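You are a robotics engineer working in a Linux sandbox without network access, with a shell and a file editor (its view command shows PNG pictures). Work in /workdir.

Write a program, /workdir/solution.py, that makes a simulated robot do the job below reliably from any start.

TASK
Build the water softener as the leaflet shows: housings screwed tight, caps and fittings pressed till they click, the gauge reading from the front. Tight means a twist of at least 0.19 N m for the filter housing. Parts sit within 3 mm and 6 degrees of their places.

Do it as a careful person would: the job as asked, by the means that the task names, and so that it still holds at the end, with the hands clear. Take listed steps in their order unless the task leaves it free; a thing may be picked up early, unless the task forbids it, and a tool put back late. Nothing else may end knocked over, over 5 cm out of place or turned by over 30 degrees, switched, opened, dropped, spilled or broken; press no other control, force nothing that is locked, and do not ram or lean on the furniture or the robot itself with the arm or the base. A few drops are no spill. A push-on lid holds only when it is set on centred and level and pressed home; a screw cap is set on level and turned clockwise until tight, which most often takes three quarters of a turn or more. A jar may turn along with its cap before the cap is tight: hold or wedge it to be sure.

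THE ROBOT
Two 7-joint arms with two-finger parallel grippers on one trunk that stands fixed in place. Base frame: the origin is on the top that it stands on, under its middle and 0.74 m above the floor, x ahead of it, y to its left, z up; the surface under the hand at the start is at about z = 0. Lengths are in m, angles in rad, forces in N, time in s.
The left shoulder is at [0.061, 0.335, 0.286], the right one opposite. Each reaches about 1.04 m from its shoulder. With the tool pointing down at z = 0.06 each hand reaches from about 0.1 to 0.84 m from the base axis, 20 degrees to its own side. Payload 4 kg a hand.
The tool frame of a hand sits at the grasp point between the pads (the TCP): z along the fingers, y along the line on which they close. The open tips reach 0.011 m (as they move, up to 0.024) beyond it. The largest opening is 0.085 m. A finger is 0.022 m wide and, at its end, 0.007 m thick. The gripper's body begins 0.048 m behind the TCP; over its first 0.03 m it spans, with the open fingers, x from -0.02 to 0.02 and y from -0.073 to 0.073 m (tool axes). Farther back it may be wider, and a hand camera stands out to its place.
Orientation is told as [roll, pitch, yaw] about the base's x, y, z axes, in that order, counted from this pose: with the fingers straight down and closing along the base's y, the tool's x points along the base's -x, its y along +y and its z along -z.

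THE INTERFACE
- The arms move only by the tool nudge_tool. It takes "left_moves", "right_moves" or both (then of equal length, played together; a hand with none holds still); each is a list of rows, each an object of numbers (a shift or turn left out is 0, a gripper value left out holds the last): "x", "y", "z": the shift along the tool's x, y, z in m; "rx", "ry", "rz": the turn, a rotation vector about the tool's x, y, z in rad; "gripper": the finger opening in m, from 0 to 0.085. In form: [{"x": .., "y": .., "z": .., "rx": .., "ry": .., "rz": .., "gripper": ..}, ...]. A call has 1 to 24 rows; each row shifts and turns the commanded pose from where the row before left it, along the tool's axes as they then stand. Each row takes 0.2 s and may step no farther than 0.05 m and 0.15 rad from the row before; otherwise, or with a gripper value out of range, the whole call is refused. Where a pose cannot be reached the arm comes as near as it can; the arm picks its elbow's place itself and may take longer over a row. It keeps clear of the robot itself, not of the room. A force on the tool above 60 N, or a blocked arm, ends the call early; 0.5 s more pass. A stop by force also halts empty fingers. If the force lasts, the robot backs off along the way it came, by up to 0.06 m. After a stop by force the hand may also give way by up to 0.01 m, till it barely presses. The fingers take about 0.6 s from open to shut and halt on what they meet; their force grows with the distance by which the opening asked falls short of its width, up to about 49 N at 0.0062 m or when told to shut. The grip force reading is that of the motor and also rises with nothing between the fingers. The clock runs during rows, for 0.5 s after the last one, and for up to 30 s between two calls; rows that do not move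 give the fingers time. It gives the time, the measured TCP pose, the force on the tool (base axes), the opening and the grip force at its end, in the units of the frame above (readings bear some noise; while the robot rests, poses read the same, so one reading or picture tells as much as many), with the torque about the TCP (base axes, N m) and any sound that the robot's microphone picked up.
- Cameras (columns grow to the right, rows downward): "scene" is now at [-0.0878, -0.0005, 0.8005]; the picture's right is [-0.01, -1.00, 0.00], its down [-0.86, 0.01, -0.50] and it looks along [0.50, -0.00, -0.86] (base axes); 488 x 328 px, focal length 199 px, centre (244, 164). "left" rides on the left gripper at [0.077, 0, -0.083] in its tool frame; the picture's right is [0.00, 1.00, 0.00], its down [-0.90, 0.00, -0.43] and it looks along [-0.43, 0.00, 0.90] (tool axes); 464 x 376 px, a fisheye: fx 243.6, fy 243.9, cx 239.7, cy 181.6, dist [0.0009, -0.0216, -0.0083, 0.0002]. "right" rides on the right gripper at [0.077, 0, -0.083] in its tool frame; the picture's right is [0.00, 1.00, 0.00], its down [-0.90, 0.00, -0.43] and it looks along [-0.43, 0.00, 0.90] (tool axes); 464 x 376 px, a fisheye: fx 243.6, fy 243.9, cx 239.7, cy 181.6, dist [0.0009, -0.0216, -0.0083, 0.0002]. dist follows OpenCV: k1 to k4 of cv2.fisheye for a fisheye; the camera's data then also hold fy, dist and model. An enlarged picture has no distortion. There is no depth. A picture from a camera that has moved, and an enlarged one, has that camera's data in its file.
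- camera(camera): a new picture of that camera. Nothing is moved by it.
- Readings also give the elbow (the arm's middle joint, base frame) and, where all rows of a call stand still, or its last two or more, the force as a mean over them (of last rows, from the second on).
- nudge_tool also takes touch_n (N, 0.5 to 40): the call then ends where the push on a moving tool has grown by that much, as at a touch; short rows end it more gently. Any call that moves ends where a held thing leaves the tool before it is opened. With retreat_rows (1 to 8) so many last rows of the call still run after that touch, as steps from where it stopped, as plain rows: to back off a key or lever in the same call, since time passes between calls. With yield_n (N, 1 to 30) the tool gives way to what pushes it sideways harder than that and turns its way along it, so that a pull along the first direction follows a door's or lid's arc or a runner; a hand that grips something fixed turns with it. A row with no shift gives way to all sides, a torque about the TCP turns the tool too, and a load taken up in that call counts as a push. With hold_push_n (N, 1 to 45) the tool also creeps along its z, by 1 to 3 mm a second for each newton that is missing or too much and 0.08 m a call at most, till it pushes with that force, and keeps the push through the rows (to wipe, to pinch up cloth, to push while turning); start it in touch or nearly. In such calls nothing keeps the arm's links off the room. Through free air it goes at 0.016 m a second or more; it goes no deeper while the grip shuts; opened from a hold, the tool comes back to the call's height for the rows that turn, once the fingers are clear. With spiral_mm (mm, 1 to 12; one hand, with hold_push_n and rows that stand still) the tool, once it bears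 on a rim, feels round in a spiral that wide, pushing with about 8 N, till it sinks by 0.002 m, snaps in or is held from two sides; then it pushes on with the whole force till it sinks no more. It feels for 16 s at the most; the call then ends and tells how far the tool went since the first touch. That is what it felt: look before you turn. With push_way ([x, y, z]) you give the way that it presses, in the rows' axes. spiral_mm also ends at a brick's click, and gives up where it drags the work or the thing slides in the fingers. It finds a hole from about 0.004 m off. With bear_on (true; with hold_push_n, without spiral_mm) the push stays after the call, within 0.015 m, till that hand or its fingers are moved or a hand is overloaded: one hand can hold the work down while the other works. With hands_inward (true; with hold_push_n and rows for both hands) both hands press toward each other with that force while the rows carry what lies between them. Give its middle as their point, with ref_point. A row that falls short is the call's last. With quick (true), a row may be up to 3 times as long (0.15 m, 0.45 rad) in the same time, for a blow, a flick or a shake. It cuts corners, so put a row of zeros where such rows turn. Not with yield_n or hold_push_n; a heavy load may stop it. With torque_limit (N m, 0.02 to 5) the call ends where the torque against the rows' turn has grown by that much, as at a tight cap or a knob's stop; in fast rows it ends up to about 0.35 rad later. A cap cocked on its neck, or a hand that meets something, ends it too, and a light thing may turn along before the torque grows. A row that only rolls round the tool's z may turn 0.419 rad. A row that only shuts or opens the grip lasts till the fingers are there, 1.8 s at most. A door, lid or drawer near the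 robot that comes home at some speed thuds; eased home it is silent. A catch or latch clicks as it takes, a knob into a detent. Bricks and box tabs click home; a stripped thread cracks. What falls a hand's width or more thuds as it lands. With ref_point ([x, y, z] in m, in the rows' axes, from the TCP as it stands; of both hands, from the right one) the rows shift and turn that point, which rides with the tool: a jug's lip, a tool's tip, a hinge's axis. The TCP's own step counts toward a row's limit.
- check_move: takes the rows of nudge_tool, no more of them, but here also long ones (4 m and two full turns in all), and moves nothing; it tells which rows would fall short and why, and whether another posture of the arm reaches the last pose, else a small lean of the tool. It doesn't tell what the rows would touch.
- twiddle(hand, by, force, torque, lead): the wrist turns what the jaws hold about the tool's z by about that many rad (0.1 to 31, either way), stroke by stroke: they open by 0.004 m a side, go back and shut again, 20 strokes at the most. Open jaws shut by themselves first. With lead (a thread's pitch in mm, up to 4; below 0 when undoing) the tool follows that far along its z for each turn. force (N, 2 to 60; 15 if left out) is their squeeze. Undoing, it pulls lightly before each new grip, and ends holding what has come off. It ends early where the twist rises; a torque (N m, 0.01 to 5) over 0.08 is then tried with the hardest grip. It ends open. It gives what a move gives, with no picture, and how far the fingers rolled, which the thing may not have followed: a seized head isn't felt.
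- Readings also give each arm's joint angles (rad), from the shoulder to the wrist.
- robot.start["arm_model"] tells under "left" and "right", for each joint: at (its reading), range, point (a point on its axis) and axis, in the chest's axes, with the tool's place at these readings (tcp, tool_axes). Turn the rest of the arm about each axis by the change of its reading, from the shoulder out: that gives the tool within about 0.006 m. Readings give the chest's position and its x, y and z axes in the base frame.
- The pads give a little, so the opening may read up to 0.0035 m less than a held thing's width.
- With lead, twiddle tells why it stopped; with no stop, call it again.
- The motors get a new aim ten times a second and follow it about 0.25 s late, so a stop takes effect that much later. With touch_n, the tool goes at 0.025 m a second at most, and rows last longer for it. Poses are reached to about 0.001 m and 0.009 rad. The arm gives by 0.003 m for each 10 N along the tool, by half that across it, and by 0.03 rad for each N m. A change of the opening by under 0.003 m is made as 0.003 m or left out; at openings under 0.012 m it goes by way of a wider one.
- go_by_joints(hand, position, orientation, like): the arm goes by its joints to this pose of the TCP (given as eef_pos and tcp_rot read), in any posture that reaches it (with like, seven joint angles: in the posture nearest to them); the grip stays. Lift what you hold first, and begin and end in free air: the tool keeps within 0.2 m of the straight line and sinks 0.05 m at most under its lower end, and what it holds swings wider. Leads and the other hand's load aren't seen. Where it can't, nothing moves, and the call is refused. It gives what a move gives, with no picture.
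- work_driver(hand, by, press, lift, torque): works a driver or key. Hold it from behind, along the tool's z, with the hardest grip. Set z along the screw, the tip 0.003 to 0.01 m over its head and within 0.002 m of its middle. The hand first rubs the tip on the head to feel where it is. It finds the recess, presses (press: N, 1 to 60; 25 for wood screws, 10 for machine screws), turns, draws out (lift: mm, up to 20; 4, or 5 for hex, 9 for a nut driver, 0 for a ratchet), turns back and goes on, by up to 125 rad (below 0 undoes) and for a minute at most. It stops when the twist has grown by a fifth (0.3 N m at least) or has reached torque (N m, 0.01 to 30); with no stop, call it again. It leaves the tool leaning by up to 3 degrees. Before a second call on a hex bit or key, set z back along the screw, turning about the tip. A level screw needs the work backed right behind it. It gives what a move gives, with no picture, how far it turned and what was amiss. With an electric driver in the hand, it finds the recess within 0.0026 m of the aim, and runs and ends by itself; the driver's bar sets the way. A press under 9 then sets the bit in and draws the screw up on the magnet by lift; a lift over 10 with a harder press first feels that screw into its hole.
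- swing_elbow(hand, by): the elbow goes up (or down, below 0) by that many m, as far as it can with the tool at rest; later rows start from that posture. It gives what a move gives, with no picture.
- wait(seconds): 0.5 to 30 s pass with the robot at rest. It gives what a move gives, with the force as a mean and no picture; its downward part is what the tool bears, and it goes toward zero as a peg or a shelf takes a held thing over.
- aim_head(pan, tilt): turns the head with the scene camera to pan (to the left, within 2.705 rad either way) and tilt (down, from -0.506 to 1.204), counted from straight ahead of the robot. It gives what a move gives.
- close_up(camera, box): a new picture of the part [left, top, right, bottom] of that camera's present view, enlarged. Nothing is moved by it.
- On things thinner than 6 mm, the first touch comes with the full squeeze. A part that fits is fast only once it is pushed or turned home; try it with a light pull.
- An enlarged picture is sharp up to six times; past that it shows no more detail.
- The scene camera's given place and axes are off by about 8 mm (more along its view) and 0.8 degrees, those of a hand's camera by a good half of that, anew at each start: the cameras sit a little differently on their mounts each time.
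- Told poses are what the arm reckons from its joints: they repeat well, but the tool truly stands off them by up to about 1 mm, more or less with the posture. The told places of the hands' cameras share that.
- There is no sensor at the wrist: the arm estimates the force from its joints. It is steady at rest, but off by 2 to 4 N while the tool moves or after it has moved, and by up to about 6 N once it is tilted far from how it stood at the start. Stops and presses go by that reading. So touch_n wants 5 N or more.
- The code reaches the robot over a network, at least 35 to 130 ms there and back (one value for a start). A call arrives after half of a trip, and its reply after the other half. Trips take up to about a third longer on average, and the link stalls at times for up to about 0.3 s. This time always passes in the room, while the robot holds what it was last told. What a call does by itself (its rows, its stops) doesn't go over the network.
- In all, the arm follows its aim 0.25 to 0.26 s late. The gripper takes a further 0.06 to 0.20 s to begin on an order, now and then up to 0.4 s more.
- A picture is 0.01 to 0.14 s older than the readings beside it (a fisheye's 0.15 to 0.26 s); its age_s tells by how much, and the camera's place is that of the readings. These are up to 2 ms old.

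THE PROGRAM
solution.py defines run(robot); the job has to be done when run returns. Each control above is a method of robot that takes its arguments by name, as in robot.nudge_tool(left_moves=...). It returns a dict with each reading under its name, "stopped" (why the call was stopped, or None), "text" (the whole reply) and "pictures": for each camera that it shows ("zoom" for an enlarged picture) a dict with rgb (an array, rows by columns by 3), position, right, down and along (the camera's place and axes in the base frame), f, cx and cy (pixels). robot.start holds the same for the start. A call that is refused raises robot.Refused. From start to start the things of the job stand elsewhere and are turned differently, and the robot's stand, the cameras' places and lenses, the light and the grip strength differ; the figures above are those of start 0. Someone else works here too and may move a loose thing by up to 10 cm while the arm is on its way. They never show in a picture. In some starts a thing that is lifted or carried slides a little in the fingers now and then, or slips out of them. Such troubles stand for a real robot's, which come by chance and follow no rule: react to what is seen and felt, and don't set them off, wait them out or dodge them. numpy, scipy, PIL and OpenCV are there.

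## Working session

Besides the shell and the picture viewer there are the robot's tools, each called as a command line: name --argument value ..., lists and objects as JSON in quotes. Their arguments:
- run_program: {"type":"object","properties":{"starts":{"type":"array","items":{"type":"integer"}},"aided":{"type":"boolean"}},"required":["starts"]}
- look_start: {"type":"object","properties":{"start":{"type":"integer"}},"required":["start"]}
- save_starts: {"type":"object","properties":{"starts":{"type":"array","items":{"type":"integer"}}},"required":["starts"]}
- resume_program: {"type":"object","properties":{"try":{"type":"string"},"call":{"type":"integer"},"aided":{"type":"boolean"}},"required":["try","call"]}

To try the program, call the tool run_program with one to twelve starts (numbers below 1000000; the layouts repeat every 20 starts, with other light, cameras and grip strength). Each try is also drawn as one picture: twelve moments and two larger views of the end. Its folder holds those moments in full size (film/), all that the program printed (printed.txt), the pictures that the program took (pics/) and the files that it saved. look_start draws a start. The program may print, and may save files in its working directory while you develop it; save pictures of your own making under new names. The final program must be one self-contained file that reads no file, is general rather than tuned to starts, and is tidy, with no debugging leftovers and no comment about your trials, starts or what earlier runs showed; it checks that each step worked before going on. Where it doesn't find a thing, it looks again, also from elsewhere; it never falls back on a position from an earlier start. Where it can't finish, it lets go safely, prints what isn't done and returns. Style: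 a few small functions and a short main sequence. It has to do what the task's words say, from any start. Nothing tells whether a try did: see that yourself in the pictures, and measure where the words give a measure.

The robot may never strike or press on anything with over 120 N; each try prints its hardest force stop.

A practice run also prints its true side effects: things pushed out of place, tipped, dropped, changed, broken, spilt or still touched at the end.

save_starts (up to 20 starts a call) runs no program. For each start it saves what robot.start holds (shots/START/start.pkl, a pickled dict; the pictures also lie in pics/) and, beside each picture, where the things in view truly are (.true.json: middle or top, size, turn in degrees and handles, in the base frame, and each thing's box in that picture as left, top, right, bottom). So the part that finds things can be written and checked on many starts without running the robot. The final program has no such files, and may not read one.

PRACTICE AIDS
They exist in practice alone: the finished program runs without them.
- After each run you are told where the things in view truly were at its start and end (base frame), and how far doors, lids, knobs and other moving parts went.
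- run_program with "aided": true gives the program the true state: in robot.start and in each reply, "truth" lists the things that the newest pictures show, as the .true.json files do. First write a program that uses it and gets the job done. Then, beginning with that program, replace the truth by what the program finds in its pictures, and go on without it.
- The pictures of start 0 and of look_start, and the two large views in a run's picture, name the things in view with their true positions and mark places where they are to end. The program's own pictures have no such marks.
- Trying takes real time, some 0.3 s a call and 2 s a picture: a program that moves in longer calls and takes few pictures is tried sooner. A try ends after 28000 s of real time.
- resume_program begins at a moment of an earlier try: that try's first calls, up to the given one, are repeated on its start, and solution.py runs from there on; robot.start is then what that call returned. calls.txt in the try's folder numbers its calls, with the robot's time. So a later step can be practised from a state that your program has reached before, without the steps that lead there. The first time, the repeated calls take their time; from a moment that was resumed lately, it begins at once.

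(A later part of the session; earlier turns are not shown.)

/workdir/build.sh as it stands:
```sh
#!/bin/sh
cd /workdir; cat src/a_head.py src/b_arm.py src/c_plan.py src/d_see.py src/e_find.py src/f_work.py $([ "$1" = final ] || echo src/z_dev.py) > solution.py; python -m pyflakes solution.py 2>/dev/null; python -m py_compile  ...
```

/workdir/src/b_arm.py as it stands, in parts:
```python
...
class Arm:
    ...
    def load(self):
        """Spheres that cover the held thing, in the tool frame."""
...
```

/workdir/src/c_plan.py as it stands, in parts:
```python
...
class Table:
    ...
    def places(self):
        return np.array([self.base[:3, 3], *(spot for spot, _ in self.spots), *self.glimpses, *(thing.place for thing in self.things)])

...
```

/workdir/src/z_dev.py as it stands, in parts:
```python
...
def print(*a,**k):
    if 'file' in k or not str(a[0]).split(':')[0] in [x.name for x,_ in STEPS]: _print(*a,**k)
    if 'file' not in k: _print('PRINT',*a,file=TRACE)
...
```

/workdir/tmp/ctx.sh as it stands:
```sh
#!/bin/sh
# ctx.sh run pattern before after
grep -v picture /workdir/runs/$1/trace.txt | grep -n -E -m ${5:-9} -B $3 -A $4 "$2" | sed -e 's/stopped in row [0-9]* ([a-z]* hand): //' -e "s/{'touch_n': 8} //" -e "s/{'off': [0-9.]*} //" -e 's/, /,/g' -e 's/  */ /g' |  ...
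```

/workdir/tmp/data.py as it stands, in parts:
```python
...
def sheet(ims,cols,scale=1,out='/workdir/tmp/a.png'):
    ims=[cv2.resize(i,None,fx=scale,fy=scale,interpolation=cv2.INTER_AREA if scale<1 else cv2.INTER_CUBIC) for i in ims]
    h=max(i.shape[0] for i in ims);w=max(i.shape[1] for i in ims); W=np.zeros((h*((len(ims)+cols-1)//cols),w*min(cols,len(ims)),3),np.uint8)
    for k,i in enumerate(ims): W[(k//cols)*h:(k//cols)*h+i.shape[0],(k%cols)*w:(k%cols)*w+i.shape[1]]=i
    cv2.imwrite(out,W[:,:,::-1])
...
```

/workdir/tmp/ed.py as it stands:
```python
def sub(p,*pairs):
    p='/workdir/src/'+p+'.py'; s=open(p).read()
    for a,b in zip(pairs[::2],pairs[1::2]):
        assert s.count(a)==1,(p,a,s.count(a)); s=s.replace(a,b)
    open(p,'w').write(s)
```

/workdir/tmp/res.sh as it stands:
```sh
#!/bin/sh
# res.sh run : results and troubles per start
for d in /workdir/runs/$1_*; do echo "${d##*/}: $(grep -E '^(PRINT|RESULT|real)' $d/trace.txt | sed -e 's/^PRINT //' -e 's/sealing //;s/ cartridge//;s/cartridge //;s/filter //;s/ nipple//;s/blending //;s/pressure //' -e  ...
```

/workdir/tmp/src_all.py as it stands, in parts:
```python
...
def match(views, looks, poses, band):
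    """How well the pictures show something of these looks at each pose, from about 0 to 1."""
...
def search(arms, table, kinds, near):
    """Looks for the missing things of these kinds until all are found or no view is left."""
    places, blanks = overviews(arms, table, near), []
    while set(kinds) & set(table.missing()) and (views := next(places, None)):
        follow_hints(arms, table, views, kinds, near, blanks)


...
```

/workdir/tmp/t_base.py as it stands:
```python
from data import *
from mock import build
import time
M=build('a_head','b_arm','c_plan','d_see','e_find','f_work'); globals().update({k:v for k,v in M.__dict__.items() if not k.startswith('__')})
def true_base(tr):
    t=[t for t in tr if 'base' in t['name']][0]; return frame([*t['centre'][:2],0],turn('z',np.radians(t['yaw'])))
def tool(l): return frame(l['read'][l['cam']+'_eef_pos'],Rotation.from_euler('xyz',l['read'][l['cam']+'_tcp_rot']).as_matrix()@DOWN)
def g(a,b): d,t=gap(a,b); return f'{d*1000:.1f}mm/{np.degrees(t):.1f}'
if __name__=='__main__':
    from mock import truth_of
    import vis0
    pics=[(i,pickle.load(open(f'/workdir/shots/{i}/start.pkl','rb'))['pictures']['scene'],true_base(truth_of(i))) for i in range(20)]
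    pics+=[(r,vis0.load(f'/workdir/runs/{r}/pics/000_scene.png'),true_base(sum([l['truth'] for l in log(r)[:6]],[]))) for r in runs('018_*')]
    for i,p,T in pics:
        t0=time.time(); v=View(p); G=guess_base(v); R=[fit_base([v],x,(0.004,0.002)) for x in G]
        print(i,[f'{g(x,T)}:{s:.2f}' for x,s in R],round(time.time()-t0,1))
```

run_program --starts '[48,55,53,61,68,60,62,64,65,67,69]' --aided true

```text
start 48: the program ran to its end; ended at 1280 s after 607 calls; force stops 0; side effects: none; picture: runs/032_start48/film.png
truly, at the start (base frame, m): softener base middle [0.33, 0.085, 0.043], turned 3.0 degrees; sealing ring middle [0.265, 0.315, 0.009], turned -90.0 degrees; sediment cartridge middle [0.395, 0.315, 0.041], turned -90.0 degrees; sealing ring middle [0.265, 0.39, 0.009], turned -90.0 degrees; resin cartridge middle [0.395, 0.39, 0.041], turned -90.0 degrees; sealing ring middle [0.265, 0.465, 0.009], turned -90.0 degrees; carbon cartridge middle [0.395, 0.465, 0.041], turned -90.0 degrees; cartridge cap middle [0.327, 0.315, 0.011], turned -90.0 degrees; filter housing middle [0.376, -0.253, 0.06], turned -82.0 degrees; cartridge cap middle [0.327, 0.39, 0.011], turned -90.0 degrees; filter housing middle [0.399, -0.342, 0.06], turned -82.0 degrees; cartridge cap middle [0.327, 0.465, 0.011], turned -90.0 degrees; filter housing middle [0.473, -0.264, 0.06], turned -82.0 degrees; inlet nipple middle [0.231, -0.124, 0.009], turned 3.0 degrees; outlet nipple middle [0.305, -0.254, 0.013], turned 169.0 degrees; pressure gauge middle [0.301, -0.364, 0.015], turned -82.0 degrees
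truly, at the end (base frame, m): softener base middle [0.329, 0.086, 0.043], turned 3.0 degrees; sealing ring middle [0.239, 0.109, 0.051], turned -75.0 degrees; sediment cartridge middle [0.239, 0.11, 0.092], turned 177.0 degrees; sealing ring middle [0.328, 0.114, 0.051], turned -100.0 degrees; resin cartridge middle [0.327, 0.114, 0.092], turned -177.0 degrees; sealing ring middle [0.418, 0.118, 0.051], turned -87.0 degrees; carbon cartridge middle [0.418, 0.117, 0.092], turned -148.0 degrees; cartridge cap middle [0.239, 0.11, 0.128], turned -87.0 degrees; filter housing middle [0.238, 0.11, 0.09], turned -62.0 degrees; cartridge cap middle [0.327, 0.114, 0.128], turned 168.0 degrees; filter housing middle [0.418, 0.118, 0.09], turned -49.0 degrees; cartridge cap middle [0.418, 0.117, 0.128], turned -163.0 degrees; filter housing middle [0.328, 0.114, 0.09], turned -34.0 degrees; inlet nipple middle [0.216, 0.038, 0.056], turned -133.0 degrees; pressure gauge middle [0.291, 0.041, 0.045], turned 5.0 degrees; blending knob middle [0.371, 0.045, 0.044], turned -85.0 degrees
The water softener is built.

start 55: the program ran to its end; ended at 1457 s after 733 calls; force stops 0; side effects: none; picture: runs/032_start55/film.png
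truly, at the start (base frame, m): softener base middle [0.209, 0.033, 0.043], turned -112.0 degrees; sealing ring middle [0.165, 0.315, 0.009], turned -90.0 degrees; sediment cartridge middle [0.295, 0.315, 0.041], turned -90.0 degrees; sealing ring middle [0.165, 0.39, 0.009], turned -90.0 degrees; resin cartridge middle [0.295, 0.39, 0.041], turned -90.0 degrees; sealing ring middle [0.165, 0.465, 0.009], turned -90.0 degrees; carbon cartridge middle [0.295, 0.465, 0.041], turned -90.0 degrees; cartridge cap middle [0.227, 0.315, 0.011], turned -90.0 degrees; filter housing middle [0.265, -0.22, 0.06], turned -90.0 degrees; cartridge cap middle [0.227, 0.39, 0.011], turned -90.0 degrees; filter housing middle [0.275, -0.312, 0.06], turned -90.0 degrees; cartridge cap middle [0.227, 0.465, 0.011], turned -90.0 degrees; filter housing middle [0.36, -0.245, 0.06], turned -90.0 degrees; inlet nipple middle [0.048, -0.241, 0.009], turned -38.0 degrees; outlet nipple middle [0.199, -0.222, 0.013], turned 28.0 degrees; pressure gauge middle [0.175, -0.32, 0.015], turned -90.0 degrees
truly, at the end (base frame, m): softener base middle [0.208, 0.034, 0.043], turned -114.0 degrees; sediment cartridge middle [0.27, 0.106, 0.092], turned -83.0 degrees; sealing ring middle [0.234, 0.023, 0.051], turned -98.0 degrees; resin cartridge middle [0.234, 0.023, 0.092], turned -99.0 degrees; sealing ring middle [0.198, -0.06, 0.051], turned -119.0 degrees; carbon cartridge middle [0.198, -0.059, 0.092], turned 147.0 degrees; cartridge cap middle [0.27, 0.106, 0.128], turned -83.0 degrees; filter housing middle [0.27, 0.105, 0.09], turned -53.0 degrees; cartridge cap middle [0.234, 0.023, 0.128], turned -52.0 degrees; filter housing middle [0.198, -0.06, 0.09], turned -43.0 degrees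; cartridge cap middle [0.198, -0.059, 0.128], turned -68.0 degrees; filter housing middle [0.234, 0.023, 0.09], turned -6.0 degrees; inlet nipple middle [0.215, 0.157, 0.056], turned -96.0 degrees; outlet nipple middle [0.123, -0.054, 0.056], turned 156.0 degrees; pressure gauge middle [0.185, 0.088, 0.045], turned -114.0 degrees; blending knob middle [0.153, 0.015, 0.044], turned 21.0 degrees
The water softener is built.

start 53: the program ran to its end; ended at 1243 s after 593 calls; force stops 0; side effects: none; picture: runs/032_start53/film.png
truly, at the start (base frame, m): softener base middle [0.372, 0.075, 0.043], turned 142.0 degrees; sealing ring middle [0.315, 0.365, 0.009], turned -90.0 degrees; sediment cartridge middle [0.445, 0.365, 0.041], turned -90.0 degrees; sealing ring middle [0.315, 0.44, 0.009], turned -90.0 degrees; resin cartridge middle [0.445, 0.44, 0.041], turned -90.0 degrees; sealing ring middle [0.315, 0.515, 0.009], turned -90.0 degrees; carbon cartridge middle [0.445, 0.515, 0.041], turned -90.0 degrees; cartridge cap middle [0.377, 0.365, 0.011], turned -90.0 degrees; filter housing middle [0.426, -0.202, 0.06], turned -92.0 degrees; cartridge cap middle [0.377, 0.44, 0.011], turned -90.0 degrees; filter housing middle [0.433, -0.295, 0.06], turned -92.0 degrees; cartridge cap middle [0.377, 0.515, 0.011], turned -90.0 degrees; filter housing middle [0.52, -0.231, 0.06], turned -92.0 degrees; inlet nipple middle [0.222, -0.119, 0.009], turned 92.0 degrees; outlet nipple middle [0.175, -0.068, 0.009], turned -89.0 degrees; pressure gauge middle [0.332, -0.299, 0.015], turned -92.0 degrees
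truly, at the end (base frame, m): softener base middle [0.372, 0.076, 0.043], turned 142.0 degrees; sediment cartridge middle [0.426, -0.001, 0.092], turned -173.0 degrees; sealing ring middle [0.354, 0.054, 0.051], turned 157.0 degrees; resin cartridge middle [0.354, 0.053, 0.092], turned 157.0 degrees; sealing ring middle [0.283, 0.108, 0.051], turned 142.0 degrees; carbon cartridge middle [0.283, 0.109, 0.092], turned 142.0 degrees; cartridge cap middle [0.426, -0.001, 0.128], turned -173.0 degrees; filter housing middle [0.426, -0.002, 0.09], turned -85.0 degrees; cartridge cap middle [0.354, 0.053, 0.128], turned 157.0 degrees; filter housing middle [0.284, 0.109, 0.09], turned -23.0 degrees; cartridge cap middle [0.283, 0.109, 0.128], turned -128.0 degrees; filter housing middle [0.355, 0.054, 0.09], turned -85.0 degrees; inlet nipple middle [0.489, 0.039, 0.056], turned -128.0 degrees; outlet nipple middle [0.308, 0.18, 0.056], turned 67.0 degrees; pressure gauge middle [0.43, 0.085, 0.045], turned 143.0 degrees; blending knob middle [0.367, 0.134, 0.044], turned -25.0 degrees
The water softener is built.

start 61: the program ran to its end; ended at 1257 s after 600 calls; force stops 0; side effects: none; picture: runs/032_start61/film.png
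truly, at the start (base frame, m): softener base middle [0.345, 0.15, 0.043], turned -90.0 degrees; sealing ring middle [0.265, 0.415, 0.009], turned -90.0 degrees; sediment cartridge middle [0.395, 0.415, 0.041], turned -90.0 degrees; sealing ring middle [0.265, 0.49, 0.009], turned -90.0 degrees; resin cartridge middle [0.395, 0.49, 0.041], turned -90.0 degrees; sealing ring middle [0.265, 0.565, 0.009], turned -90.0 degrees; carbon cartridge middle [0.395, 0.565, 0.041], turned -90.0 degrees; cartridge cap middle [0.327, 0.415, 0.011], turned -90.0 degrees; filter housing middle [0.412, -0.162, 0.06], turned -87.0 degrees; cartridge cap middle [0.327, 0.49, 0.011], turned -90.0 degrees; filter housing middle [0.428, -0.253, 0.06], turned -87.0 degrees; cartridge cap middle [0.327, 0.565, 0.011], turned -90.0 degrees; filter housing middle [0.509, -0.181, 0.06], turned -87.0 degrees; inlet nipple middle [0.161, -0.01, 0.009], turned 118.0 degrees; outlet nipple middle [0.227, 0.043, 0.009], turned 39.0 degrees; pressure gauge middle [0.328, -0.267, 0.015], turned -87.0 degrees
truly, at the end (base frame, m): softener base middle [0.345, 0.15, 0.043], turned -90.0 degrees; sediment cartridge middle [0.372, 0.24, 0.092], turned -150.0 degrees; resin cartridge middle [0.372, 0.15, 0.092], turned -166.0 degrees; sealing ring middle [0.374, 0.06, 0.051], turned 164.0 degrees; carbon cartridge middle [0.373, 0.059, 0.092], turned -165.0 degrees; cartridge cap middle [0.372, 0.24, 0.128], turned -90.0 degrees; filter housing middle [0.373, 0.24, 0.09], turned -71.0 degrees; cartridge cap middle [0.372, 0.15, 0.128], turned -91.0 degrees; filter housing middle [0.373, 0.06, 0.09], turned -69.0 degrees; cartridge cap middle [0.373, 0.059, 0.128], turned -105.0 degrees; filter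 housing middle [0.373, 0.15, 0.09], turned -9.0 degrees; inlet nipple middle [0.302, 0.265, 0.056], turned -120.0 degrees; outlet nipple middle [0.302, 0.035, 0.056], turned 13.0 degrees; pressure gauge middle [0.302, 0.19, 0.045], turned -91.0 degrees; blending knob middle [0.302, 0.11, 0.044], turned 15.0 degrees; parts tray middle [0.375, 0.49, 0.006], turned -90.0 degrees
The water softener is built.

start 68: the program ran to its end; ended at 1219 s after 597 calls; force stops 0; side effects: none; picture: runs/032_start68/film.png
truly, at the start (base frame, m): softener base middle [0.33, 0.085, 0.043], turned 3.0 degrees; sealing ring middle [0.265, 0.315, 0.009], turned -90.0 degrees; sediment cartridge middle [0.395, 0.315, 0.041], turned -90.0 degrees; sealing ring middle [0.265, 0.39, 0.009], turned -90.0 degrees; resin cartridge middle [0.395, 0.39, 0.041], turned -90.0 degrees; sealing ring middle [0.265, 0.465, 0.009], turned -90.0 degrees; carbon cartridge middle [0.395, 0.465, 0.041], turned -90.0 degrees; cartridge cap middle [0.327, 0.315, 0.011], turned -90.0 degrees; filter housing middle [0.376, -0.253, 0.06], turned -82.0 degrees; cartridge cap middle [0.327, 0.39, 0.011], turned -90.0 degrees; filter housing middle [0.399, -0.342, 0.06], turned -82.0 degrees; cartridge cap middle [0.327, 0.465, 0.011], turned -90.0 degrees; filter housing middle [0.473, -0.264, 0.06], turned -82.0 degrees; inlet nipple middle [0.231, -0.124, 0.009], turned 3.0 degrees; outlet nipple middle [0.305, -0.254, 0.013], turned 169.0 degrees; pressure gauge middle [0.301, -0.364, 0.015], turned -82.0 degrees
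truly, at the end (base frame, m): softener base middle [0.33, 0.086, 0.043], turned 3.0 degrees; sediment cartridge middle [0.239, 0.11, 0.092], turned -179.0 degrees; sealing ring middle [0.329, 0.114, 0.051], turned -87.0 degrees; resin cartridge middle [0.328, 0.114, 0.092], turned -177.0 degrees; sealing ring middle [0.419, 0.117, 0.051], turned -88.0 degrees; carbon cartridge middle [0.418, 0.118, 0.092], turned 167.0 degrees; cartridge cap middle [0.239, 0.11, 0.128], turned -88.0 degrees; filter housing middle [0.239, 0.11, 0.09], turned -62.0 degrees; cartridge cap middle [0.328, 0.114, 0.128], turned 168.0 degrees; filter housing middle [0.419, 0.118, 0.09], turned -62.0 degrees; cartridge cap middle [0.418, 0.118, 0.128], turned -163.0 degrees; filter housing middle [0.329, 0.114, 0.09], turned -36.0 degrees; inlet nipple middle [0.217, 0.038, 0.056], turned -148.0 degrees; outlet nipple middle [0.447, 0.048, 0.056], turned 108.0 degrees; pressure gauge middle [0.292, 0.041, 0.045], turned 4.0 degrees; blending knob middle [0.372, 0.045, 0.044], turned -80.0 degrees
The water softener is built.

start 60: the program ran to its end; ended at 1273 s after 646 calls; force stops 0; side effects: none; picture: runs/032_start60/film.png
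truly, at the start (base frame, m): softener base middle [0.409, -0.153, 0.043], turned 131.0 degrees; sealing ring middle [0.177, -0.014, 0.009], turned -45.0 degrees; sediment cartridge middle [0.269, 0.078, 0.041], turned -45.0 degrees; sealing ring middle [0.124, 0.039, 0.009], turned -45.0 degrees; resin cartridge middle [0.216, 0.131, 0.041], turned -45.0 degrees; sealing ring middle [0.071, 0.092, 0.009], turned -45.0 degrees; carbon cartridge middle [0.163, 0.184, 0.041], turned -45.0 degrees; cartridge cap middle [0.221, 0.03, 0.011], turned -45.0 degrees; filter housing middle [0.662, -0.309, 0.06], turned -49.0 degrees; cartridge cap middle [0.168, 0.083, 0.011], turned -45.0 degrees; filter housing middle [0.73, -0.372, 0.06], turned -49.0 degrees; cartridge cap middle [0.115, 0.136, 0.011], turned -45.0 degrees; filter housing middle [0.75, -0.265, 0.06], turned -49.0 degrees; inlet nipple middle [0.398, -0.375, 0.009], turned -60.0 degrees; outlet nipple middle [0.458, -0.426, 0.009], turned 97.0 degrees; pressure gauge middle [0.66, -0.443, 0.015], turned -49.0 degrees
truly, at the end (base frame, m): softener base middle [0.408, -0.152, 0.043], turned 130.0 degrees; sealing ring middle [0.445, -0.239, 0.051], turned -50.0 degrees; sediment cartridge middle [0.445, -0.239, 0.092], turned -140.0 degrees; sealing ring middle [0.387, -0.171, 0.051], turned -140.0 degrees; resin cartridge middle [0.387, -0.171, 0.092], turned -79.0 degrees; sealing ring middle [0.329, -0.102, 0.051], turned -126.0 degrees; carbon cartridge middle [0.329, -0.102, 0.092], turned -125.0 degrees; cartridge cap middle [0.445, -0.239, 0.128], turned -110.0 degrees; filter housing middle [0.445, -0.239, 0.09], turned -61.0 degrees; cartridge cap middle [0.387, -0.171, 0.128], turned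 10.0 degrees; filter housing middle [0.329, -0.102, 0.09], turned 8.0 degrees; cartridge cap middle [0.329, -0.102, 0.128], turned 41.0 degrees; filter housing middle [0.387, -0.171, 0.09], turned -67.0 degrees; inlet nipple middle [0.515, -0.213, 0.056], turned 175.0 degrees; outlet nipple middle [0.367, -0.037, 0.056], turned -140.0 degrees; pressure gauge middle [0.467, -0.155, 0.045], turned 130.0 degrees
The water softener is built.

start 62: the program ran to its end; ended at 1362 s after 723 calls; force stops 0; side effects: none; picture: runs/032_start62/film.png
truly, at the start (base frame, m): softener base middle [0.433, -0.192, 0.043], turned -175.0 degrees; sealing ring middle [0.177, -0.014, 0.009], turned -45.0 degrees; sediment cartridge middle [0.269, 0.078, 0.041], turned -45.0 degrees; sealing ring middle [0.124, 0.039, 0.009], turned -45.0 degrees; resin cartridge middle [0.216, 0.131, 0.041], turned -45.0 degrees; sealing ring middle [0.071, 0.092, 0.009], turned -45.0 degrees; carbon cartridge middle [0.163, 0.184, 0.041], turned -45.0 degrees; cartridge cap middle [0.221, 0.03, 0.011], turned -45.0 degrees; filter housing middle [0.685, -0.311, 0.06], turned -48.0 degrees; cartridge cap middle [0.168, 0.083, 0.011], turned -45.0 degrees; filter housing middle [0.754, -0.373, 0.06], turned -48.0 degrees; cartridge cap middle [0.115, 0.136, 0.011], turned -45.0 degrees; filter housing middle [0.773, -0.266, 0.06], turned -48.0 degrees; inlet nipple middle [0.47, -0.479, 0.009], turned -19.0 degrees; outlet nipple middle [0.523, -0.454, 0.009], turned -176.0 degrees; pressure gauge middle [0.684, -0.445, 0.015], turned -48.0 degrees
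truly, at the end (base frame, m): softener base middle [0.432, -0.192, 0.043], turned -176.0 degrees; sealing ring middle [0.524, -0.214, 0.051], turned -117.0 degrees; sediment cartridge middle [0.524, -0.213, 0.092], turned -131.0 degrees; sealing ring middle [0.435, -0.22, 0.051], turned -130.0 degrees; resin cartridge middle [0.434, -0.221, 0.092], turned -146.0 degrees; sealing ring middle [0.345, -0.228, 0.051], turned -41.0 degrees; carbon cartridge middle [0.345, -0.227, 0.092], turned -116.0 degrees; cartridge cap middle [0.524, -0.213, 0.128], turned -56.0 degrees; filter housing middle [0.524, -0.213, 0.09], turned -57.0 degrees; cartridge cap middle [0.434, -0.221, 0.128], turned -116.0 degrees; filter housing middle [0.345, -0.227, 0.09], turned -72.0 degrees; cartridge cap middle [0.345, -0.227, 0.128], turned -125.0 degrees; filter housing middle [0.434, -0.22, 0.09], turned -55.0 degrees; inlet nipple middle [0.544, -0.141, 0.056], turned 160.0 degrees; outlet nipple middle [0.314, -0.158, 0.056], turned -26.0 degrees; pressure gauge middle [0.469, -0.146, 0.045], turned -174.0 degrees
The water softener is built.

start 64: the program ran to its end; ended at 1561 s after 908 calls; force stops 3, the hardest at 60 N; side effects: none; picture: runs/032_start64/film.png
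truly, at the start (base frame, m): softener base middle [0.352, -0.143, 0.043], turned 139.0 degrees; sealing ring middle [0.177, -0.014, 0.009], turned -45.0 degrees; sediment cartridge middle [0.269, 0.078, 0.041], turned -45.0 degrees; sealing ring middle [0.124, 0.039, 0.009], turned -45.0 degrees; resin cartridge middle [0.216, 0.131, 0.041], turned -45.0 degrees; sealing ring middle [0.071, 0.092, 0.009], turned -45.0 degrees; carbon cartridge middle [0.163, 0.184, 0.041], turned -45.0 degrees; cartridge cap middle [0.221, 0.03, 0.011], turned -45.0 degrees; filter housing middle [0.628, -0.326, 0.06], turned -44.0 degrees; cartridge cap middle [0.168, 0.083, 0.011], turned -45.0 degrees; filter housing middle [0.701, -0.383, 0.06], turned -44.0 degrees; cartridge cap middle [0.115, 0.136, 0.011], turned -45.0 degrees; filter housing middle [0.712, -0.276, 0.06], turned -44.0 degrees; inlet nipple middle [0.589, -0.472, 0.013], turned -44.0 degrees; outlet nipple middle [0.453, -0.34, 0.009], turned -8.0 degrees; pressure gauge middle [0.637, -0.46, 0.015], turned -44.0 degrees
truly, at the end (base frame, m): softener base middle [0.351, -0.145, 0.043], turned 138.0 degrees; sealing ring middle [0.399, -0.226, 0.051], turned -63.0 degrees; sediment cartridge middle [0.398, -0.226, 0.092], turned -143.0 degrees; sealing ring middle [0.332, -0.165, 0.051], turned -131.0 degrees; resin cartridge middle [0.333, -0.165, 0.092], turned -72.0 degrees; sealing ring middle [0.266, -0.105, 0.051], turned -43.0 degrees; carbon cartridge middle [0.266, -0.104, 0.092], turned -102.0 degrees; cartridge cap middle [0.398, -0.226, 0.128], turned -58.0 degrees; filter housing middle [0.399, -0.226, 0.09], turned -24.0 degrees; cartridge cap middle [0.333, -0.165, 0.128], turned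 -72.0 degrees; filter housing middle [0.265, -0.105, 0.09], turned 18.0 degrees; cartridge cap middle [0.266, -0.104, 0.128], turned -87.0 degrees; filter housing middle [0.332, -0.166, 0.09], turned 20.0 degrees; inlet nipple middle [0.465, -0.191, 0.056], turned -179.0 degrees; outlet nipple middle [0.295, -0.036, 0.056], turned -161.0 degrees; pressure gauge middle [0.409, -0.14, 0.045], turned 138.0 degrees
The water softener is built.

start 65: the program ran to its end; ended at 1267 s after 640 calls; force stops 0; side effects: none; picture: runs/032_start65/film.png
truly, at the start (base frame, m): softener base middle [0.394, -0.177, 0.043], turned -37.0 degrees; sealing ring middle [0.177, -0.014, 0.009], turned -45.0 degrees; sediment cartridge middle [0.269, 0.078, 0.041], turned -45.0 degrees; sealing ring middle [0.124, 0.039, 0.009], turned -45.0 degrees; resin cartridge middle [0.216, 0.131, 0.041], turned -45.0 degrees; sealing ring middle [0.071, 0.092, 0.009], turned -45.0 degrees; carbon cartridge middle [0.163, 0.184, 0.041], turned -45.0 degrees; cartridge cap middle [0.221, 0.03, 0.011], turned -45.0 degrees; filter housing middle [0.626, -0.322, 0.06], turned -45.0 degrees; cartridge cap middle [0.168, 0.083, 0.011], turned -45.0 degrees; filter housing middle [0.698, -0.38, 0.06], turned -45.0 degrees; cartridge cap middle [0.115, 0.136, 0.011], turned -45.0 degrees; filter housing middle [0.711, -0.272, 0.06], turned -45.0 degrees; inlet nipple middle [0.392, -0.37, 0.009], turned -164.0 degrees; outlet nipple middle [0.564, -0.417, 0.013], turned -90.0 degrees; pressure gauge middle [0.633, -0.456, 0.015], turned -45.0 degrees
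truly, at the end (base frame, m): softener base middle [0.395, -0.177, 0.043], turned -37.0 degrees; sealing ring middle [0.34, -0.1, 0.051], turned -60.0 degrees; sediment cartridge middle [0.339, -0.1, 0.092], turned -98.0 degrees; sealing ring middle [0.412, -0.154, 0.051], turned -132.0 degrees; resin cartridge middle [0.412, -0.154, 0.092], turned -53.0 degrees; sealing ring middle [0.483, -0.209, 0.051], turned -37.0 degrees; carbon cartridge middle [0.483, -0.208, 0.092], turned -82.0 degrees; cartridge cap middle [0.339, -0.1, 0.128], turned -53.0 degrees; filter housing middle [0.34, -0.1, 0.09], turned -35.0 degrees; cartridge cap middle [0.412, -0.154, 0.128], turned -67.0 degrees; filter housing middle [0.483, -0.209, 0.09], turned 10.0 degrees; cartridge cap middle [0.483, -0.208, 0.128], turned -82.0 degrees; filter housing middle [0.412, -0.154, 0.09], turned -38.0 degrees; inlet nipple middle [0.277, -0.141, 0.056], turned -113.0 degrees; outlet nipple middle [0.46, -0.281, 0.056], turned 23.0 degrees; pressure gauge middle [0.337, -0.187, 0.045], turned -39.0 degrees
The water softener is built.

start 67: the program ran to its end; ended at 1356 s after 657 calls; force stops 0; side effects: none; picture: runs/032_start67/film.png
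truly, at the start (base frame, m): softener base middle [0.393, 0.164, 0.043], turned 72.0 degrees; sealing ring middle [0.552, 0.389, 0.009], turned -135.0 degrees; sediment cartridge middle [0.643, 0.297, 0.041], turned -135.0 degrees; sealing ring middle [0.605, 0.442, 0.009], turned -135.0 degrees; resin cartridge middle [0.697, 0.35, 0.041], turned -135.0 degrees; sealing ring middle [0.658, 0.495, 0.009], turned -135.0 degrees; carbon cartridge middle [0.75, 0.403, 0.041], turned -135.0 degrees; cartridge cap middle [0.595, 0.345, 0.011], turned -135.0 degrees; filter housing middle [0.219, -0.078, 0.06], turned -126.0 degrees; cartridge cap middle [0.648, 0.398, 0.011], turned -135.0 degrees; filter housing middle [0.173, -0.158, 0.06], turned -126.0 degrees; cartridge cap middle [0.701, 0.451, 0.011], turned -135.0 degrees; filter housing middle [0.281, -0.154, 0.06], turned -126.0 degrees; inlet nipple middle [0.152, 0.144, 0.009], turned 76.0 degrees; outlet nipple middle [0.132, 0.013, 0.012], turned -50.0 degrees; pressure gauge middle [0.087, -0.105, 0.015], turned -126.0 degrees
truly, at the end (base frame, m): softener base middle [0.394, 0.164, 0.043], turned 72.0 degrees; sealing ring middle [0.34, 0.087, 0.051], turned 133.0 degrees; sediment cartridge middle [0.34, 0.087, 0.092], turned -137.0 degrees; sealing ring middle [0.367, 0.173, 0.051], turned 175.0 degrees; resin cartridge middle [0.368, 0.173, 0.092], turned -142.0 degrees; sealing ring middle [0.394, 0.258, 0.051], turned -169.0 degrees; carbon cartridge middle [0.394, 0.258, 0.092], turned -143.0 degrees; cartridge cap middle [0.34, 0.087, 0.128], turned 162.0 degrees; filter housing middle [0.339, 0.087, 0.09], turned -100.0 degrees; cartridge cap middle [0.368, 0.173, 0.128], turned -152.0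 degrees; filter housing middle [0.394, 0.258, 0.09], turned 141.0 degrees; cartridge cap middle [0.394, 0.258, 0.128], turned -138.0 degrees; filter housing middle [0.367, 0.173, 0.09], turned -158.0 degrees; inlet nipple middle [0.399, 0.041, 0.056], turned -119.0 degrees; outlet nipple middle [0.47, 0.26, 0.056], turned 104.0 degrees; pressure gauge middle [0.422, 0.113, 0.045], turned 73.0 degrees
The water softener is built.

start 69: the program ran to its end; ended at 1258 s after 639 calls; force stops 0; side effects: none; picture: runs/032_start69/film.png
truly, at the start (base frame, m): softener base middle [0.27, 0.13, 0.043], turned -12.0 degrees; sealing ring middle [0.215, 0.315, 0.009], turned -90.0 degrees; sediment cartridge middle [0.345, 0.315, 0.041], turned -90.0 degrees; sealing ring middle [0.215, 0.39, 0.009], turned -90.0 degrees; resin cartridge middle [0.345, 0.39, 0.041], turned -90.0 degrees; sealing ring middle [0.215, 0.465, 0.009], turned -90.0 degrees; carbon cartridge middle [0.345, 0.465, 0.041], turned -90.0 degrees; cartridge cap middle [0.277, 0.315, 0.011], turned -90.0 degrees; filter housing middle [0.352, -0.25, 0.06], turned -95.0 degrees; cartridge cap middle [0.277, 0.39, 0.011], turned -90.0 degrees; filter housing middle [0.354, -0.342, 0.06], turned -95.0 degrees; cartridge cap middle [0.277, 0.465, 0.011], turned -90.0 degrees; filter housing middle [0.445, -0.282, 0.06], turned -95.0 degrees; inlet nipple middle [0.184, -0.092, 0.009], turned 54.0 degrees; outlet nipple middle [0.131, -0.169, 0.009], turned -143.0 degrees; pressure gauge middle [0.254, -0.342, 0.015], turned -95.0 degrees
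truly, at the end (base frame, m): softener base middle [0.27, 0.13, 0.043], turned -12.0 degrees; sediment cartridge middle [0.187, 0.176, 0.092], turned 168.0 degrees; sealing ring middle [0.276, 0.157, 0.051], turned -102.0 degrees; resin cartridge middle [0.275, 0.157, 0.092], turned -177.0 degrees; sealing ring middle [0.365, 0.139, 0.051], turned -72.0 degrees; carbon cartridge middle [0.363, 0.138, 0.092], turned 168.0 degrees; cartridge cap middle [0.187, 0.176, 0.128], turned -102.0 degrees; filter housing middle [0.188, 0.176, 0.09], turned -44.0 degrees; cartridge cap middle [0.275, 0.157, 0.128], turned -87.0 degrees; filter housing middle [0.364, 0.139, 0.09], turned -91.0 degrees; cartridge cap middle [0.363, 0.138, 0.128], turned -87.0 degrees; filter housing middle [0.276, 0.158, 0.09], turned 13.0 degrees; inlet nipple middle [0.148, 0.112, 0.056], turned 41.0 degrees; outlet nipple middle [0.374, 0.064, 0.056], turned 92.0 degrees; pressure gauge middle [0.222, 0.096, 0.046], turned -11.0 degrees; blending knob middle [0.3, 0.08, 0.044], turned -117.0 degrees
The water softener is built.
```

```bash
cd /workdir && cp -r src src_032 && tmp/res.sh 032
```

```text
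032_start48: ring: gone;BUILT;real 2844 cpu 160;
032_start53: BUILT;real 2841 cpu 162;
032_start55: cap: gone;BUILT;real 3177 cpu 203;
032_start60: ring: gone;BUILT;real 2954 cpu 165;
032_start61: BUILT;real 2855 cpu 176;
032_start62: inlet: gone;BUILT;real 3045 cpu 177;
032_start64: inlet: noclose;BUILT;real 3304 cpu 195;
032_start65: ring: gone;BUILT;real 2747 cpu 168;
032_start67: outlet: blocked;BUILT;real 3079 cpu 186;
032_start68: BUILT;real 2647 cpu 164;
032_start69: BUILT;real 2674 cpu 166;
```

```bash
cd /workdir && tmp/ctx.sh 032_start64 "passed its limit" 3 2 3 | cut -c1-200; awk '{print $4}' runs/032_start64/trace.txt | cut -d'<' -f1-3 | sort | uniq -c | sort -rn | head -8
```

```text
247- hold sealing ring sunk 0 [ 0.3345 -0.1646 0.1208] tilt 0 | err 0.5 -0.6 -0.2 true tilt 0
248-401 557.0 R slide<insert<place<bring [0.3344,-0.1645,0.1405] [-0.007,0.003,2.421] F [-2.0,1.2,-0.2] w 0.032 17.8 
249-402 560.6 R slide<lower<insert<place [0.3342,-0.1646,0.1077] [-0.007,0.003,2.421] F [-1.0,-2.4,-0.5] w 0.032 17.9 STOP touch 
250:403 569.5 R push<insert<place<bring {'hold_push_n': 5,'spiral_mm': 4} [0.3325,-0.1649,0.0697] [-0.007,0.003,2.421] F [0.6,-0.8,-0.3] w 0.032 17.3 STOP the force on the tool passed its limit at 60 
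251:404 570.7 R push<insert<place<bring {'hold_push_n': 2} [0.333,-0.1648,0.0698] [-0.007,0.003,2.421] F [-0.3,-1.1,0.3] w 0.032 18.0 STOP the force on the tool passed its limit at 60 N (the readings 
252:405 571.9 R slide<lower<insert<place [0.3335,-0.1643,0.0697] [-0.005,0.003,2.421] F [0.3,-1.6,-1.5] w 0.032 17.6 STOP the force on the tool passed its limit at 60 N (the readings are from after th
253-406 572.9 R grip<release<place<bring [0.3335,-0.1643,0.0697] [-0.005,0.003,2.421] F [0.2,-1.6,-1.3] w 0.0459 0.0 
254-407 573.8 R slide<rise<place<bring [0.3329,-0.1644,0.0975] [-0.007,0.003,2.421] F [-0.1,0.2,-0.8] w 0.0459 0.0 
    124 swing<travel<go
    120 1
     98 look<confirm<follow_hints
     50 slide<travel<go
     40 slide<approach<pick
     40 look<approach<pick
     34 2
     31 slide<lower<insert
```

```bash
cd /workdir && tmp/ctx.sh 032_start64 "PRINT inlet" 9 3 1 | cut -c1-190;  tmp/ctx.sh 032_start67 "PRINT outlet" 8 3 1 | cut -c1-190
```

```text
525-699 1217.3 R swing<travel<go<approach [0.5014,-0.1974,0.2238] [0.124,-0.189,2.355] F [-1.1,-2.2,1.8] w 0.0 45.8 
526-700 1220.1 R swing<travel<go<approach [0.5926,-0.4749,0.2017] [0.002,-0.449,2.362] F [-0.2,1.2,1.2] w 0.0 45.8 
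527-701 1221.3 R slide<travel<go<approach [0.5923,-0.4746,0.1018] [0.002,-0.45,2.361] F [-2.3,0.3,0.4] w 0.0 45.9 
528-702 1222.4 R grip<approach<pick<bring [0.592,-0.4745,0.1022] [0.004,-0.45,2.361] F [-2.1,0.6,0.0] w 0.0307 0.0 
529- examine inlet nipple 1 0.90 [ 0.5874 -0.4731 0.0125] tilt 90 | err 0.4 0.9 0.5 true tilt 90
530-705 1226.6 R slide<approach<pick<bring [0.5897,-0.4748,0.0576] [0.004,-0.45,2.353] F [-1.9,-1.4,1.8] w 0.0307 0.1 
531- examine inlet nipple 2 0.87 [ 0.5873 -0.4729 0.0125] tilt 90 | err 0.3 1.1 0.5 true tilt 90
532-708 1230.3 R slide<approach<pick<bring [0.5888,-0.4747,0.0322] [-0.011,-0.448,2.369] F [-1.8,-0.9,1.7] w 0.0307 0.0 
533-709 1235.9 R grip<pick<bring [0.5887,-0.4749,0.0324] [-0.014,-0.45,2.365] F [-2.3,-1.6,1.8] w 0.0191 59.9 
534:PRINT inlet nipple: the fingers did not close on it
535-710 1237.0 R grip<recover [0.5887,-0.4748,0.0324] [-0.014,-0.45,2.365] F [-2.3,-0.3,1.1] w 0.0307 0.0 
536-711 1238.4 R slide<rise<recover [0.5889,-0.4749,0.0928] [-0.014,-0.448,2.365] F [-0.6,-2.6,0.8] w 0.0307 0.0 
537-== plan inlet nipple right aside cost 9.2 width 0.043 lean 0.0 0.0 [ 0.6177 -0.3084 0.0125] cpu 183
428-493 1075.2 R swing<travel<make_room<go [0.2152,-0.3572,0.3004] [0.002,0.002,-2.096] F [-0.1,1.4,0.6] w 0.0304 0.1 
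429-494 1077.5 R swing<travel<make_room<go [0.1513,-0.4072,0.4399] [0.0,-0.002,-3.141] F [-1.0,1.1,0.0] w 0.0304 0.1 
430-495 1081.3 L swing<travel<go<approach [0.1383,0.0196,0.1001] [-0.002,0.0,0.707] F [1.6,-1.7,0.6] w 0.0 39.4 
431-496 1082.4 L grip<approach<pick<bring [0.1385,0.0196,0.1001] [-0.002,0.0,0.707] F [1.8,-1.6,0.7] w 0.0307 0.1 
432- examine outlet nipple 1 0.77 [0.1317 0.0146 0.0125] tilt 90 | err -0.3 1.6 -0.5 true tilt 90
433-499 1086.6 L slide<approach<pick<bring [0.1377,0.0211,0.0548] [-0.002,0.0,0.707] F [1.9,-1.1,2.3] w 0.0307 0.1 
434- examine outlet nipple 2 0.75 [0.1317 0.0145 0.0125] tilt 90 | err -0.3 1.5 -0.5 true tilt 90
435-502 1090.3 L slide<approach<pick<bring [0.1378,0.0194,0.035] [-0.002,0.0,0.707] F [1.0,-0.1,1.5] w 0.0307 0.4 STOP touch 
436:PRINT outlet nipple: the hand did not get round it
437-503 1091.3 L grip<recover [0.1378,0.0195,0.0349] [-0.002,0.0,0.707] F [0.9,-0.1,0.4] w 0.0429 0.1 
438-504 1092.6 L slide<rise<recover [0.1377,0.0198,0.0953] [-0.004,0.0,0.707] F [0.5,-0.2,-1.0] w 0.0429 0.0 
439-== plan outlet nipple left aside cost 12.7 width 0.043 lean 0.45 0.0 [ 0.2321 -0.0578 0.0125] cpu 176
```

```bash
cd /workdir && grep -H "passed its limit" runs/0[23]*/trace.txt | sed -e 's/runs.//; s/.trace.txt//; s/STOP.*limit//; s/(the read.*//; s/{[^}]*}//' | awk '{print $1,$4,$7,$(NF-1)}' | sort | uniq -c | head -30; grep -h "lower<insert" runs/032_start6[0-9]/trace.txt | grep "w 0.03[0-3]" | grep STOP | awk '{print $9,$15}' | tr '\n' ' ' | cut -c1-700
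```

```text
      1 021_start1:768 slide<insert 0.11] 72
      1 022_start3:319 push<insert 0.0698] 60
      1 022_start3:320 push<insert 0.0697] 60
      1 022_start4:134 push<insert 0.0696] 60
      1 022_start4:135 push<insert 0.0696] 60
      1 024_start10:103 push<insert 0.0709] 60
      1 024_start3:897 swing<travel<insert 0.1269] 103
      1 026_start16:1392 swing<travel<go<put_aside 0.1706] 84
      1 026_start16:1394 swing<travel<go<put_aside 0.1685] 84
      1 026_start16:543 slide<travel<insert<place 0.1315] 60
      1 026_start16:612 slide<travel<insert<place 0.1247] 60
      1 026_start16:821 swing<travel<go<put_aside 0.1719] 80
      1 031_start41:151 slide<lower<insert<place 0.0699] 60
      1 032_start64:403 push<insert<place<bring 0.0697] 60
      1 032_start64:404 push<insert<place<bring 0.0698] 60
      1 032_start64:405 slide<lower<insert<place 0.0697] 60
0.0696] -0.7, 0.0703] -0.3, 0.0704] -0.4, 0.1207] 1.5, 0.069] -0.8, 0.0717] 0.6, 0.0706] -1.4, 0.0699] -1.1, 0.1181] 0.1, 0.1181] 1.2, 0.1183] -1.7, 0.0638] -0.7, 0.0704] 4.1, 0.1079] 2.3, 0.0701] 1.1, 0.072] 0.0, 0.0663] 0.7, 0.0703] -0.6, 0.1077] -2.4, 0.0697] -1.6, 0.072] -2.5, 0.1182] -0.8, 0.0727] -1.9, 0.0655] -1.4, 0.0707] 0.3, 0.0704] 0.5, 0.0717] 1.5, 0.1181] -0.2, 0.0642] -0.3, 0.0701] -0.8, 0.0709] -1.4, 0.0706] -1.2, 0.118] -0.8, 0.0655] 0.3, 0.0729] 0.4, 0.0723] -0.5, 0.0732] -1.8, 0.065] -1.8, 0.0727] -0.7, 0.0731] 0.7, 0.0726] -0.8, 0.1176] 0.9, 0.1186] 1.1, 0.0658] 2.5, 
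```

```bash
cd /workdir && grep -E "examine|find_base|calibrate|== plan" runs/032_start64/trace.txt | head -130 | awk '/examine/{k=$2" "$3; n[k]++; if($6=="NONE")f[k]++} END{for(k in n)print k,n[k],f[k]}'; grep -m1 -B2 "== plan" runs/032_start64/trace.txt | cut -c1-120; for s in 48 53 55 60 61 62 65 67 68 69; do grep -m1 -A1 "== plan" runs/032_start$s/trace.txt | tail -1 | cut -d' ' -f1,2; done | tr '\n' ';'; grep "examine" runs/032_start64/trace.txt | sed -n '12,100p' | awk '{print $2,$5,$6}' | tr '\n' ';' | cut -c1-1500
```

```text
blending knob 83 82
sediment cartridge 3 
resin cartridge 3 
inlet nipple 1 
outlet nipple 1 
pressure gauge 1 
carbon cartridge 2 
sealing ring 9 
filter housing 3 
cartridge cap 3 
358   picture 132 look<confirm<follow_hints<search right [277, 91, 355, 169]
    examine blending knob 1 0.90  [ 0.699  -0.4792  0.014 ] tilt 0
== plan sealing ring right final cost 2.3 width 0.032 lean 0.0 0.0 [ 0.4019 -0.224   0.046 ] cpu 162
80 226.1;73 204.4;124 280.6;86 221.6;84 242.0;199 327.3;79 216.6;90 230.6;77 214.9;81 220.7;outlet 0.51 [;carbon 0.79 [0.164;sediment 0.81 [0.2695;pressure 0.91 [;blending 0.16 NONE;blending 0.15 NONE;blending 0.15 NONE;blending 0.15 NONE;blending 0.19 NONE;blending 0.45 NONE;blending 0.33 NONE;blending 0.20 NONE;blending 0.42 NONE;blending 0.40 NONE;blending 0.40 NONE;blending 0.31 NONE;blending 0.55 NONE;blending 0.28 NONE;blending 0.22 NONE;blending 0.32 NONE;blending 0.40 NONE;blending 0.46 NONE;blending 0.45 NONE;blending 0.26 NONE;blending 0.34 NONE;blending 0.24 NONE;blending 0.37 NONE;blending 0.36 NONE;blending 0.15 NONE;blending 0.04 NONE;blending 0.02 NONE;blending 0.02 NONE;blending 0.26 NONE;blending 0.06 NONE;blending 0.30 NONE;blending 0.36 NONE;blending 0.08 NONE;blending 0.18 NONE;blending 0.12 NONE;blending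 0.12 NONE;blending 0.01 NONE;blending 0.24 NONE;blending 0.27 NONE;blending 0.22 NONE;blending 0.27 NONE;blending 0.01 NONE;blending 0.01 NONE;blending 0.01 NONE;blending 0.04 NONE;blending 0.01 NONE;blending 0.07 NONE;blending 0.14 NONE;blending 0.13 NONE;blending 0.01 NONE;blending 0.01 NONE;blending 0.01 NONE;blending 0.01 NONE;blending 0.01 NONE;blending 0.01 NONE;blending 0.37 NONE;blending 0.20 NONE;blending 0.22 NONE;blending 0.21 NONE;blending 0.42 NONE;blending 0.47 NONE;blending 0.01 NONE;blending 0.05 NONE;blending 0.19 NONE;blending 0.01 NONE;blending 0.18 NONE;blending 0.05 NONE;blending 0.06 NONE;blending 0.05 NONE;blending 0.02 NONE;blending 0.24 NONE;blending 0.01 NONE;blending 0.24 NONE;blending 0.01 NONE;blending 0.06 NONE;blen
```

```bash
cd /workdir && python - <<'E'
import glob,re,numpy as np
from collections import defaultdict
np.set_printoptions(precision=2,linewidth=160)
D=defaultdict(list)
for f in sorted(glob.glob('runs/028*/trace.txt')+glob.glob('runs/03[12]*/trace.txt')):
    L=open(f).read().split('\n')
    for i,l in enumerate(L):
        m=re.match(r'    examine (\w+ \w+) (\d) ([\d.-]+) (NONE)?.*tilt (\d+)',l.split('|')[0])
        if m and 'confirm' in L[i-1] and ('nipple' not in m[1] or '032' in f) and ('gauge' not in m[1] or '032' in f): D[m[1],bool(m[4])].append(float(m[3]))
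for k in sorted({k for k,_ in D}): print(k,'taken',len(D[k,False]),np.sort(D[k,False])[:6],'refused',len(D[k,True]),np.sort(D[k,True])[-6:])
E
for s in 55 62; do grep -E "examine|== plan" runs/032_start$s/trace.txt | sed '/== plan/q' | awk '{print $2}' | uniq -c | tr -d '\n' | tr -s ' '; echo; done; ls runs/032_start64/pics | head -8 | tr '\n' ' '
```

```text
blending knob taken 30 [0.82 0.82 0.83 0.83 0.85 0.85] refused 121 [0.42 0.45 0.45 0.46 0.47 0.55]
carbon cartridge taken 31 [0.68 0.74 0.75 0.76 0.76 0.77] refused 0 []
cartridge cap taken 92 [0.71 0.72 0.72 0.72 0.73 0.73] refused 1 [0.5]
filter housing taken 95 [0.46 0.51 0.54 0.56 0.56 0.56] refused 4 [0.27 0.31 0.31 0.31]
inlet nipple taken 13 [0.39 0.46 0.48 0.51 0.54 0.61] refused 6 [0.11 0.11 0.19 0.19 0.22 0.22]
outlet nipple taken 11 [0.51 0.61 0.63 0.64 0.66 0.73] refused 0 []
pressure gauge taken 11 [0.64 0.84 0.84 0.84 0.85 0.86] refused 0 []
resin cartridge taken 30 [0.72 0.78 0.78 0.78 0.78 0.79] refused 0 []
sealing ring taken 110 [0.77 0.79 0.79 0.79 0.79 0.8 ] refused 1 [0.45]
sediment cartridge taken 30 [0.7  0.72 0.75 0.75 0.76 0.77] refused 0 []
 3 sealing 1 inlet 3 filter 3 cartridge 1 resin 1 outlet 1 carbon 1 sediment 1 pressure 1 blending 1 filter 6 sealing 1 plan
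 3 sealing 4 inlet 3 filter 3 cartridge 1 resin 1 outlet 1 carbon 1 sediment 1 pressure 15 blending 1 inlet 20 blending 1 plan
000_left.json 000_left.png 000_right.json 000_right.png 000_scene.json 000_scene.png 001_zoom.json 001_zoom.png 
```

```bash
cd /workdir/tmp && python - <<'E'
from ed import sub
sub('a_head','0.006, 0.01, "click", 0.009, 0.55, 0.004)','0.006, 0.01, "click", 0.009, 0.6, 0.004)','0.015, 0.01, "click", 0.009, 0.35)','0.015, 0.01, "click", 0.009, 0.32)')
sub('e_find','search(arms, table, kinds, table.places().mean(0))','search(arms, table, kinds, table.places()[-1])')
E
ls ../runs | head -30 | tr '\n' ' '; ls /workdir/*.png /workdir/tmp/*leaf* /workdir/runs/00[1-3]*/*.png 2>/dev/null | head -20
```

```text
002_start1 003_start1 004_start1 005_start1 006_start1 007_start1 008_start1 009_start1 010_start1 011_start1 012_start1 013_start1 014_start15 015_start0 015_start12 015_start3 015_start7 016_start12 016_start3 017_start0 017_start12 017_start15 017_start18 017_start3 017_start4 017_start6 017_start7 018_start22 018_start23 018_start26 /workdir/runs/003_start1/film.png
```

```bash
cd /workdir/tmp && python - <<'E'
from t_n2 import *
L=log('025_start13',True); ims=[]
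# wide views that show the leaflet best: choose by amount of bright low-saturation area
c=[]
for i,l in enumerate(L):
    if not l.get('box') and l['cam']!='scene' and 'overviews' in l['who']:
        im=load(l)['rgb']; e=cv2.Canny(im,80,160).mean(); c.append((e,i))
c.sort(reverse=True); print(c[:4])
ims=[load(L[i])['rgb'] for _,i in c[:1]]
L2=log('032_start69',True); k=[l for l in L2 if l.get('examine',[0])[0]=='blending knob'][-2]; ims.append(cv2.resize(load(k)['rgb'],(376,376)))
sheet(ims,2,1.6)
E
```

```text
[(np.float64(21.567658657373443), 31), (np.float64(20.73745873074101), 212), (np.float64(20.402747844827587), 191), (np.float64(20.149887655906088), 235)]
```

View /workdir/tmp/a.png

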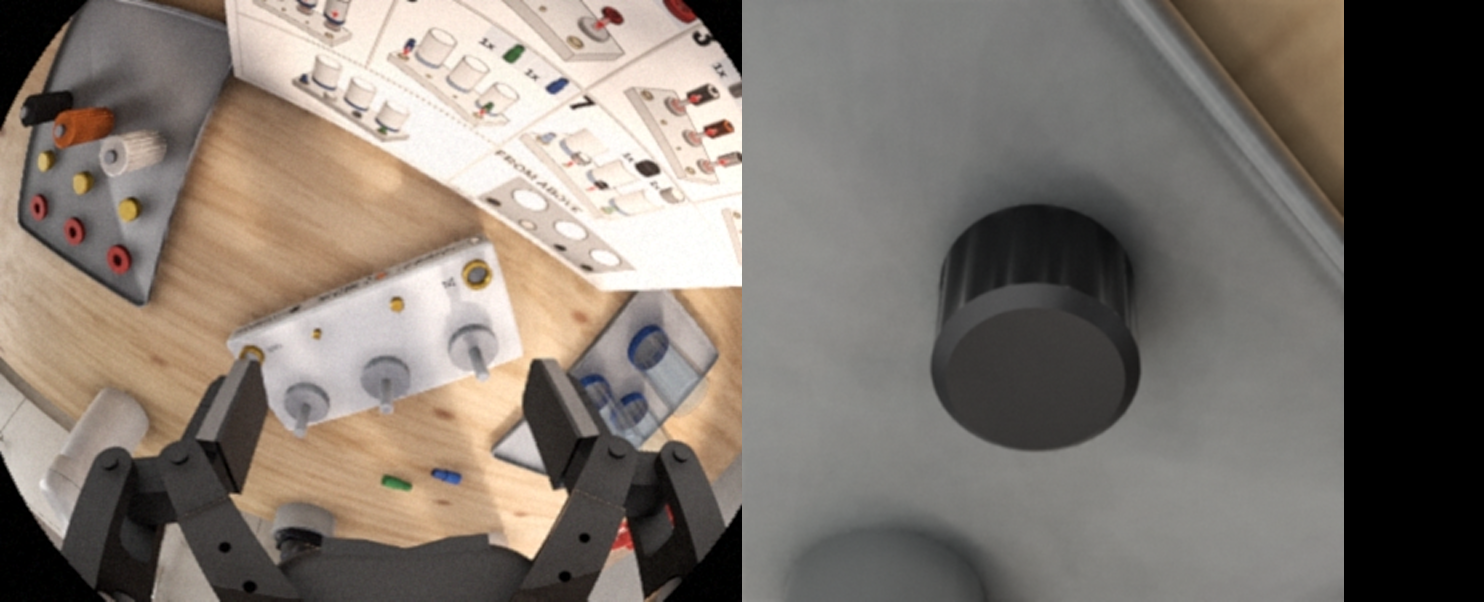

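```bash
cd /workdir && ./build.sh && python -c "import ast;ast.parse(open('solution.py').read())"
```

```text
(no output)
```

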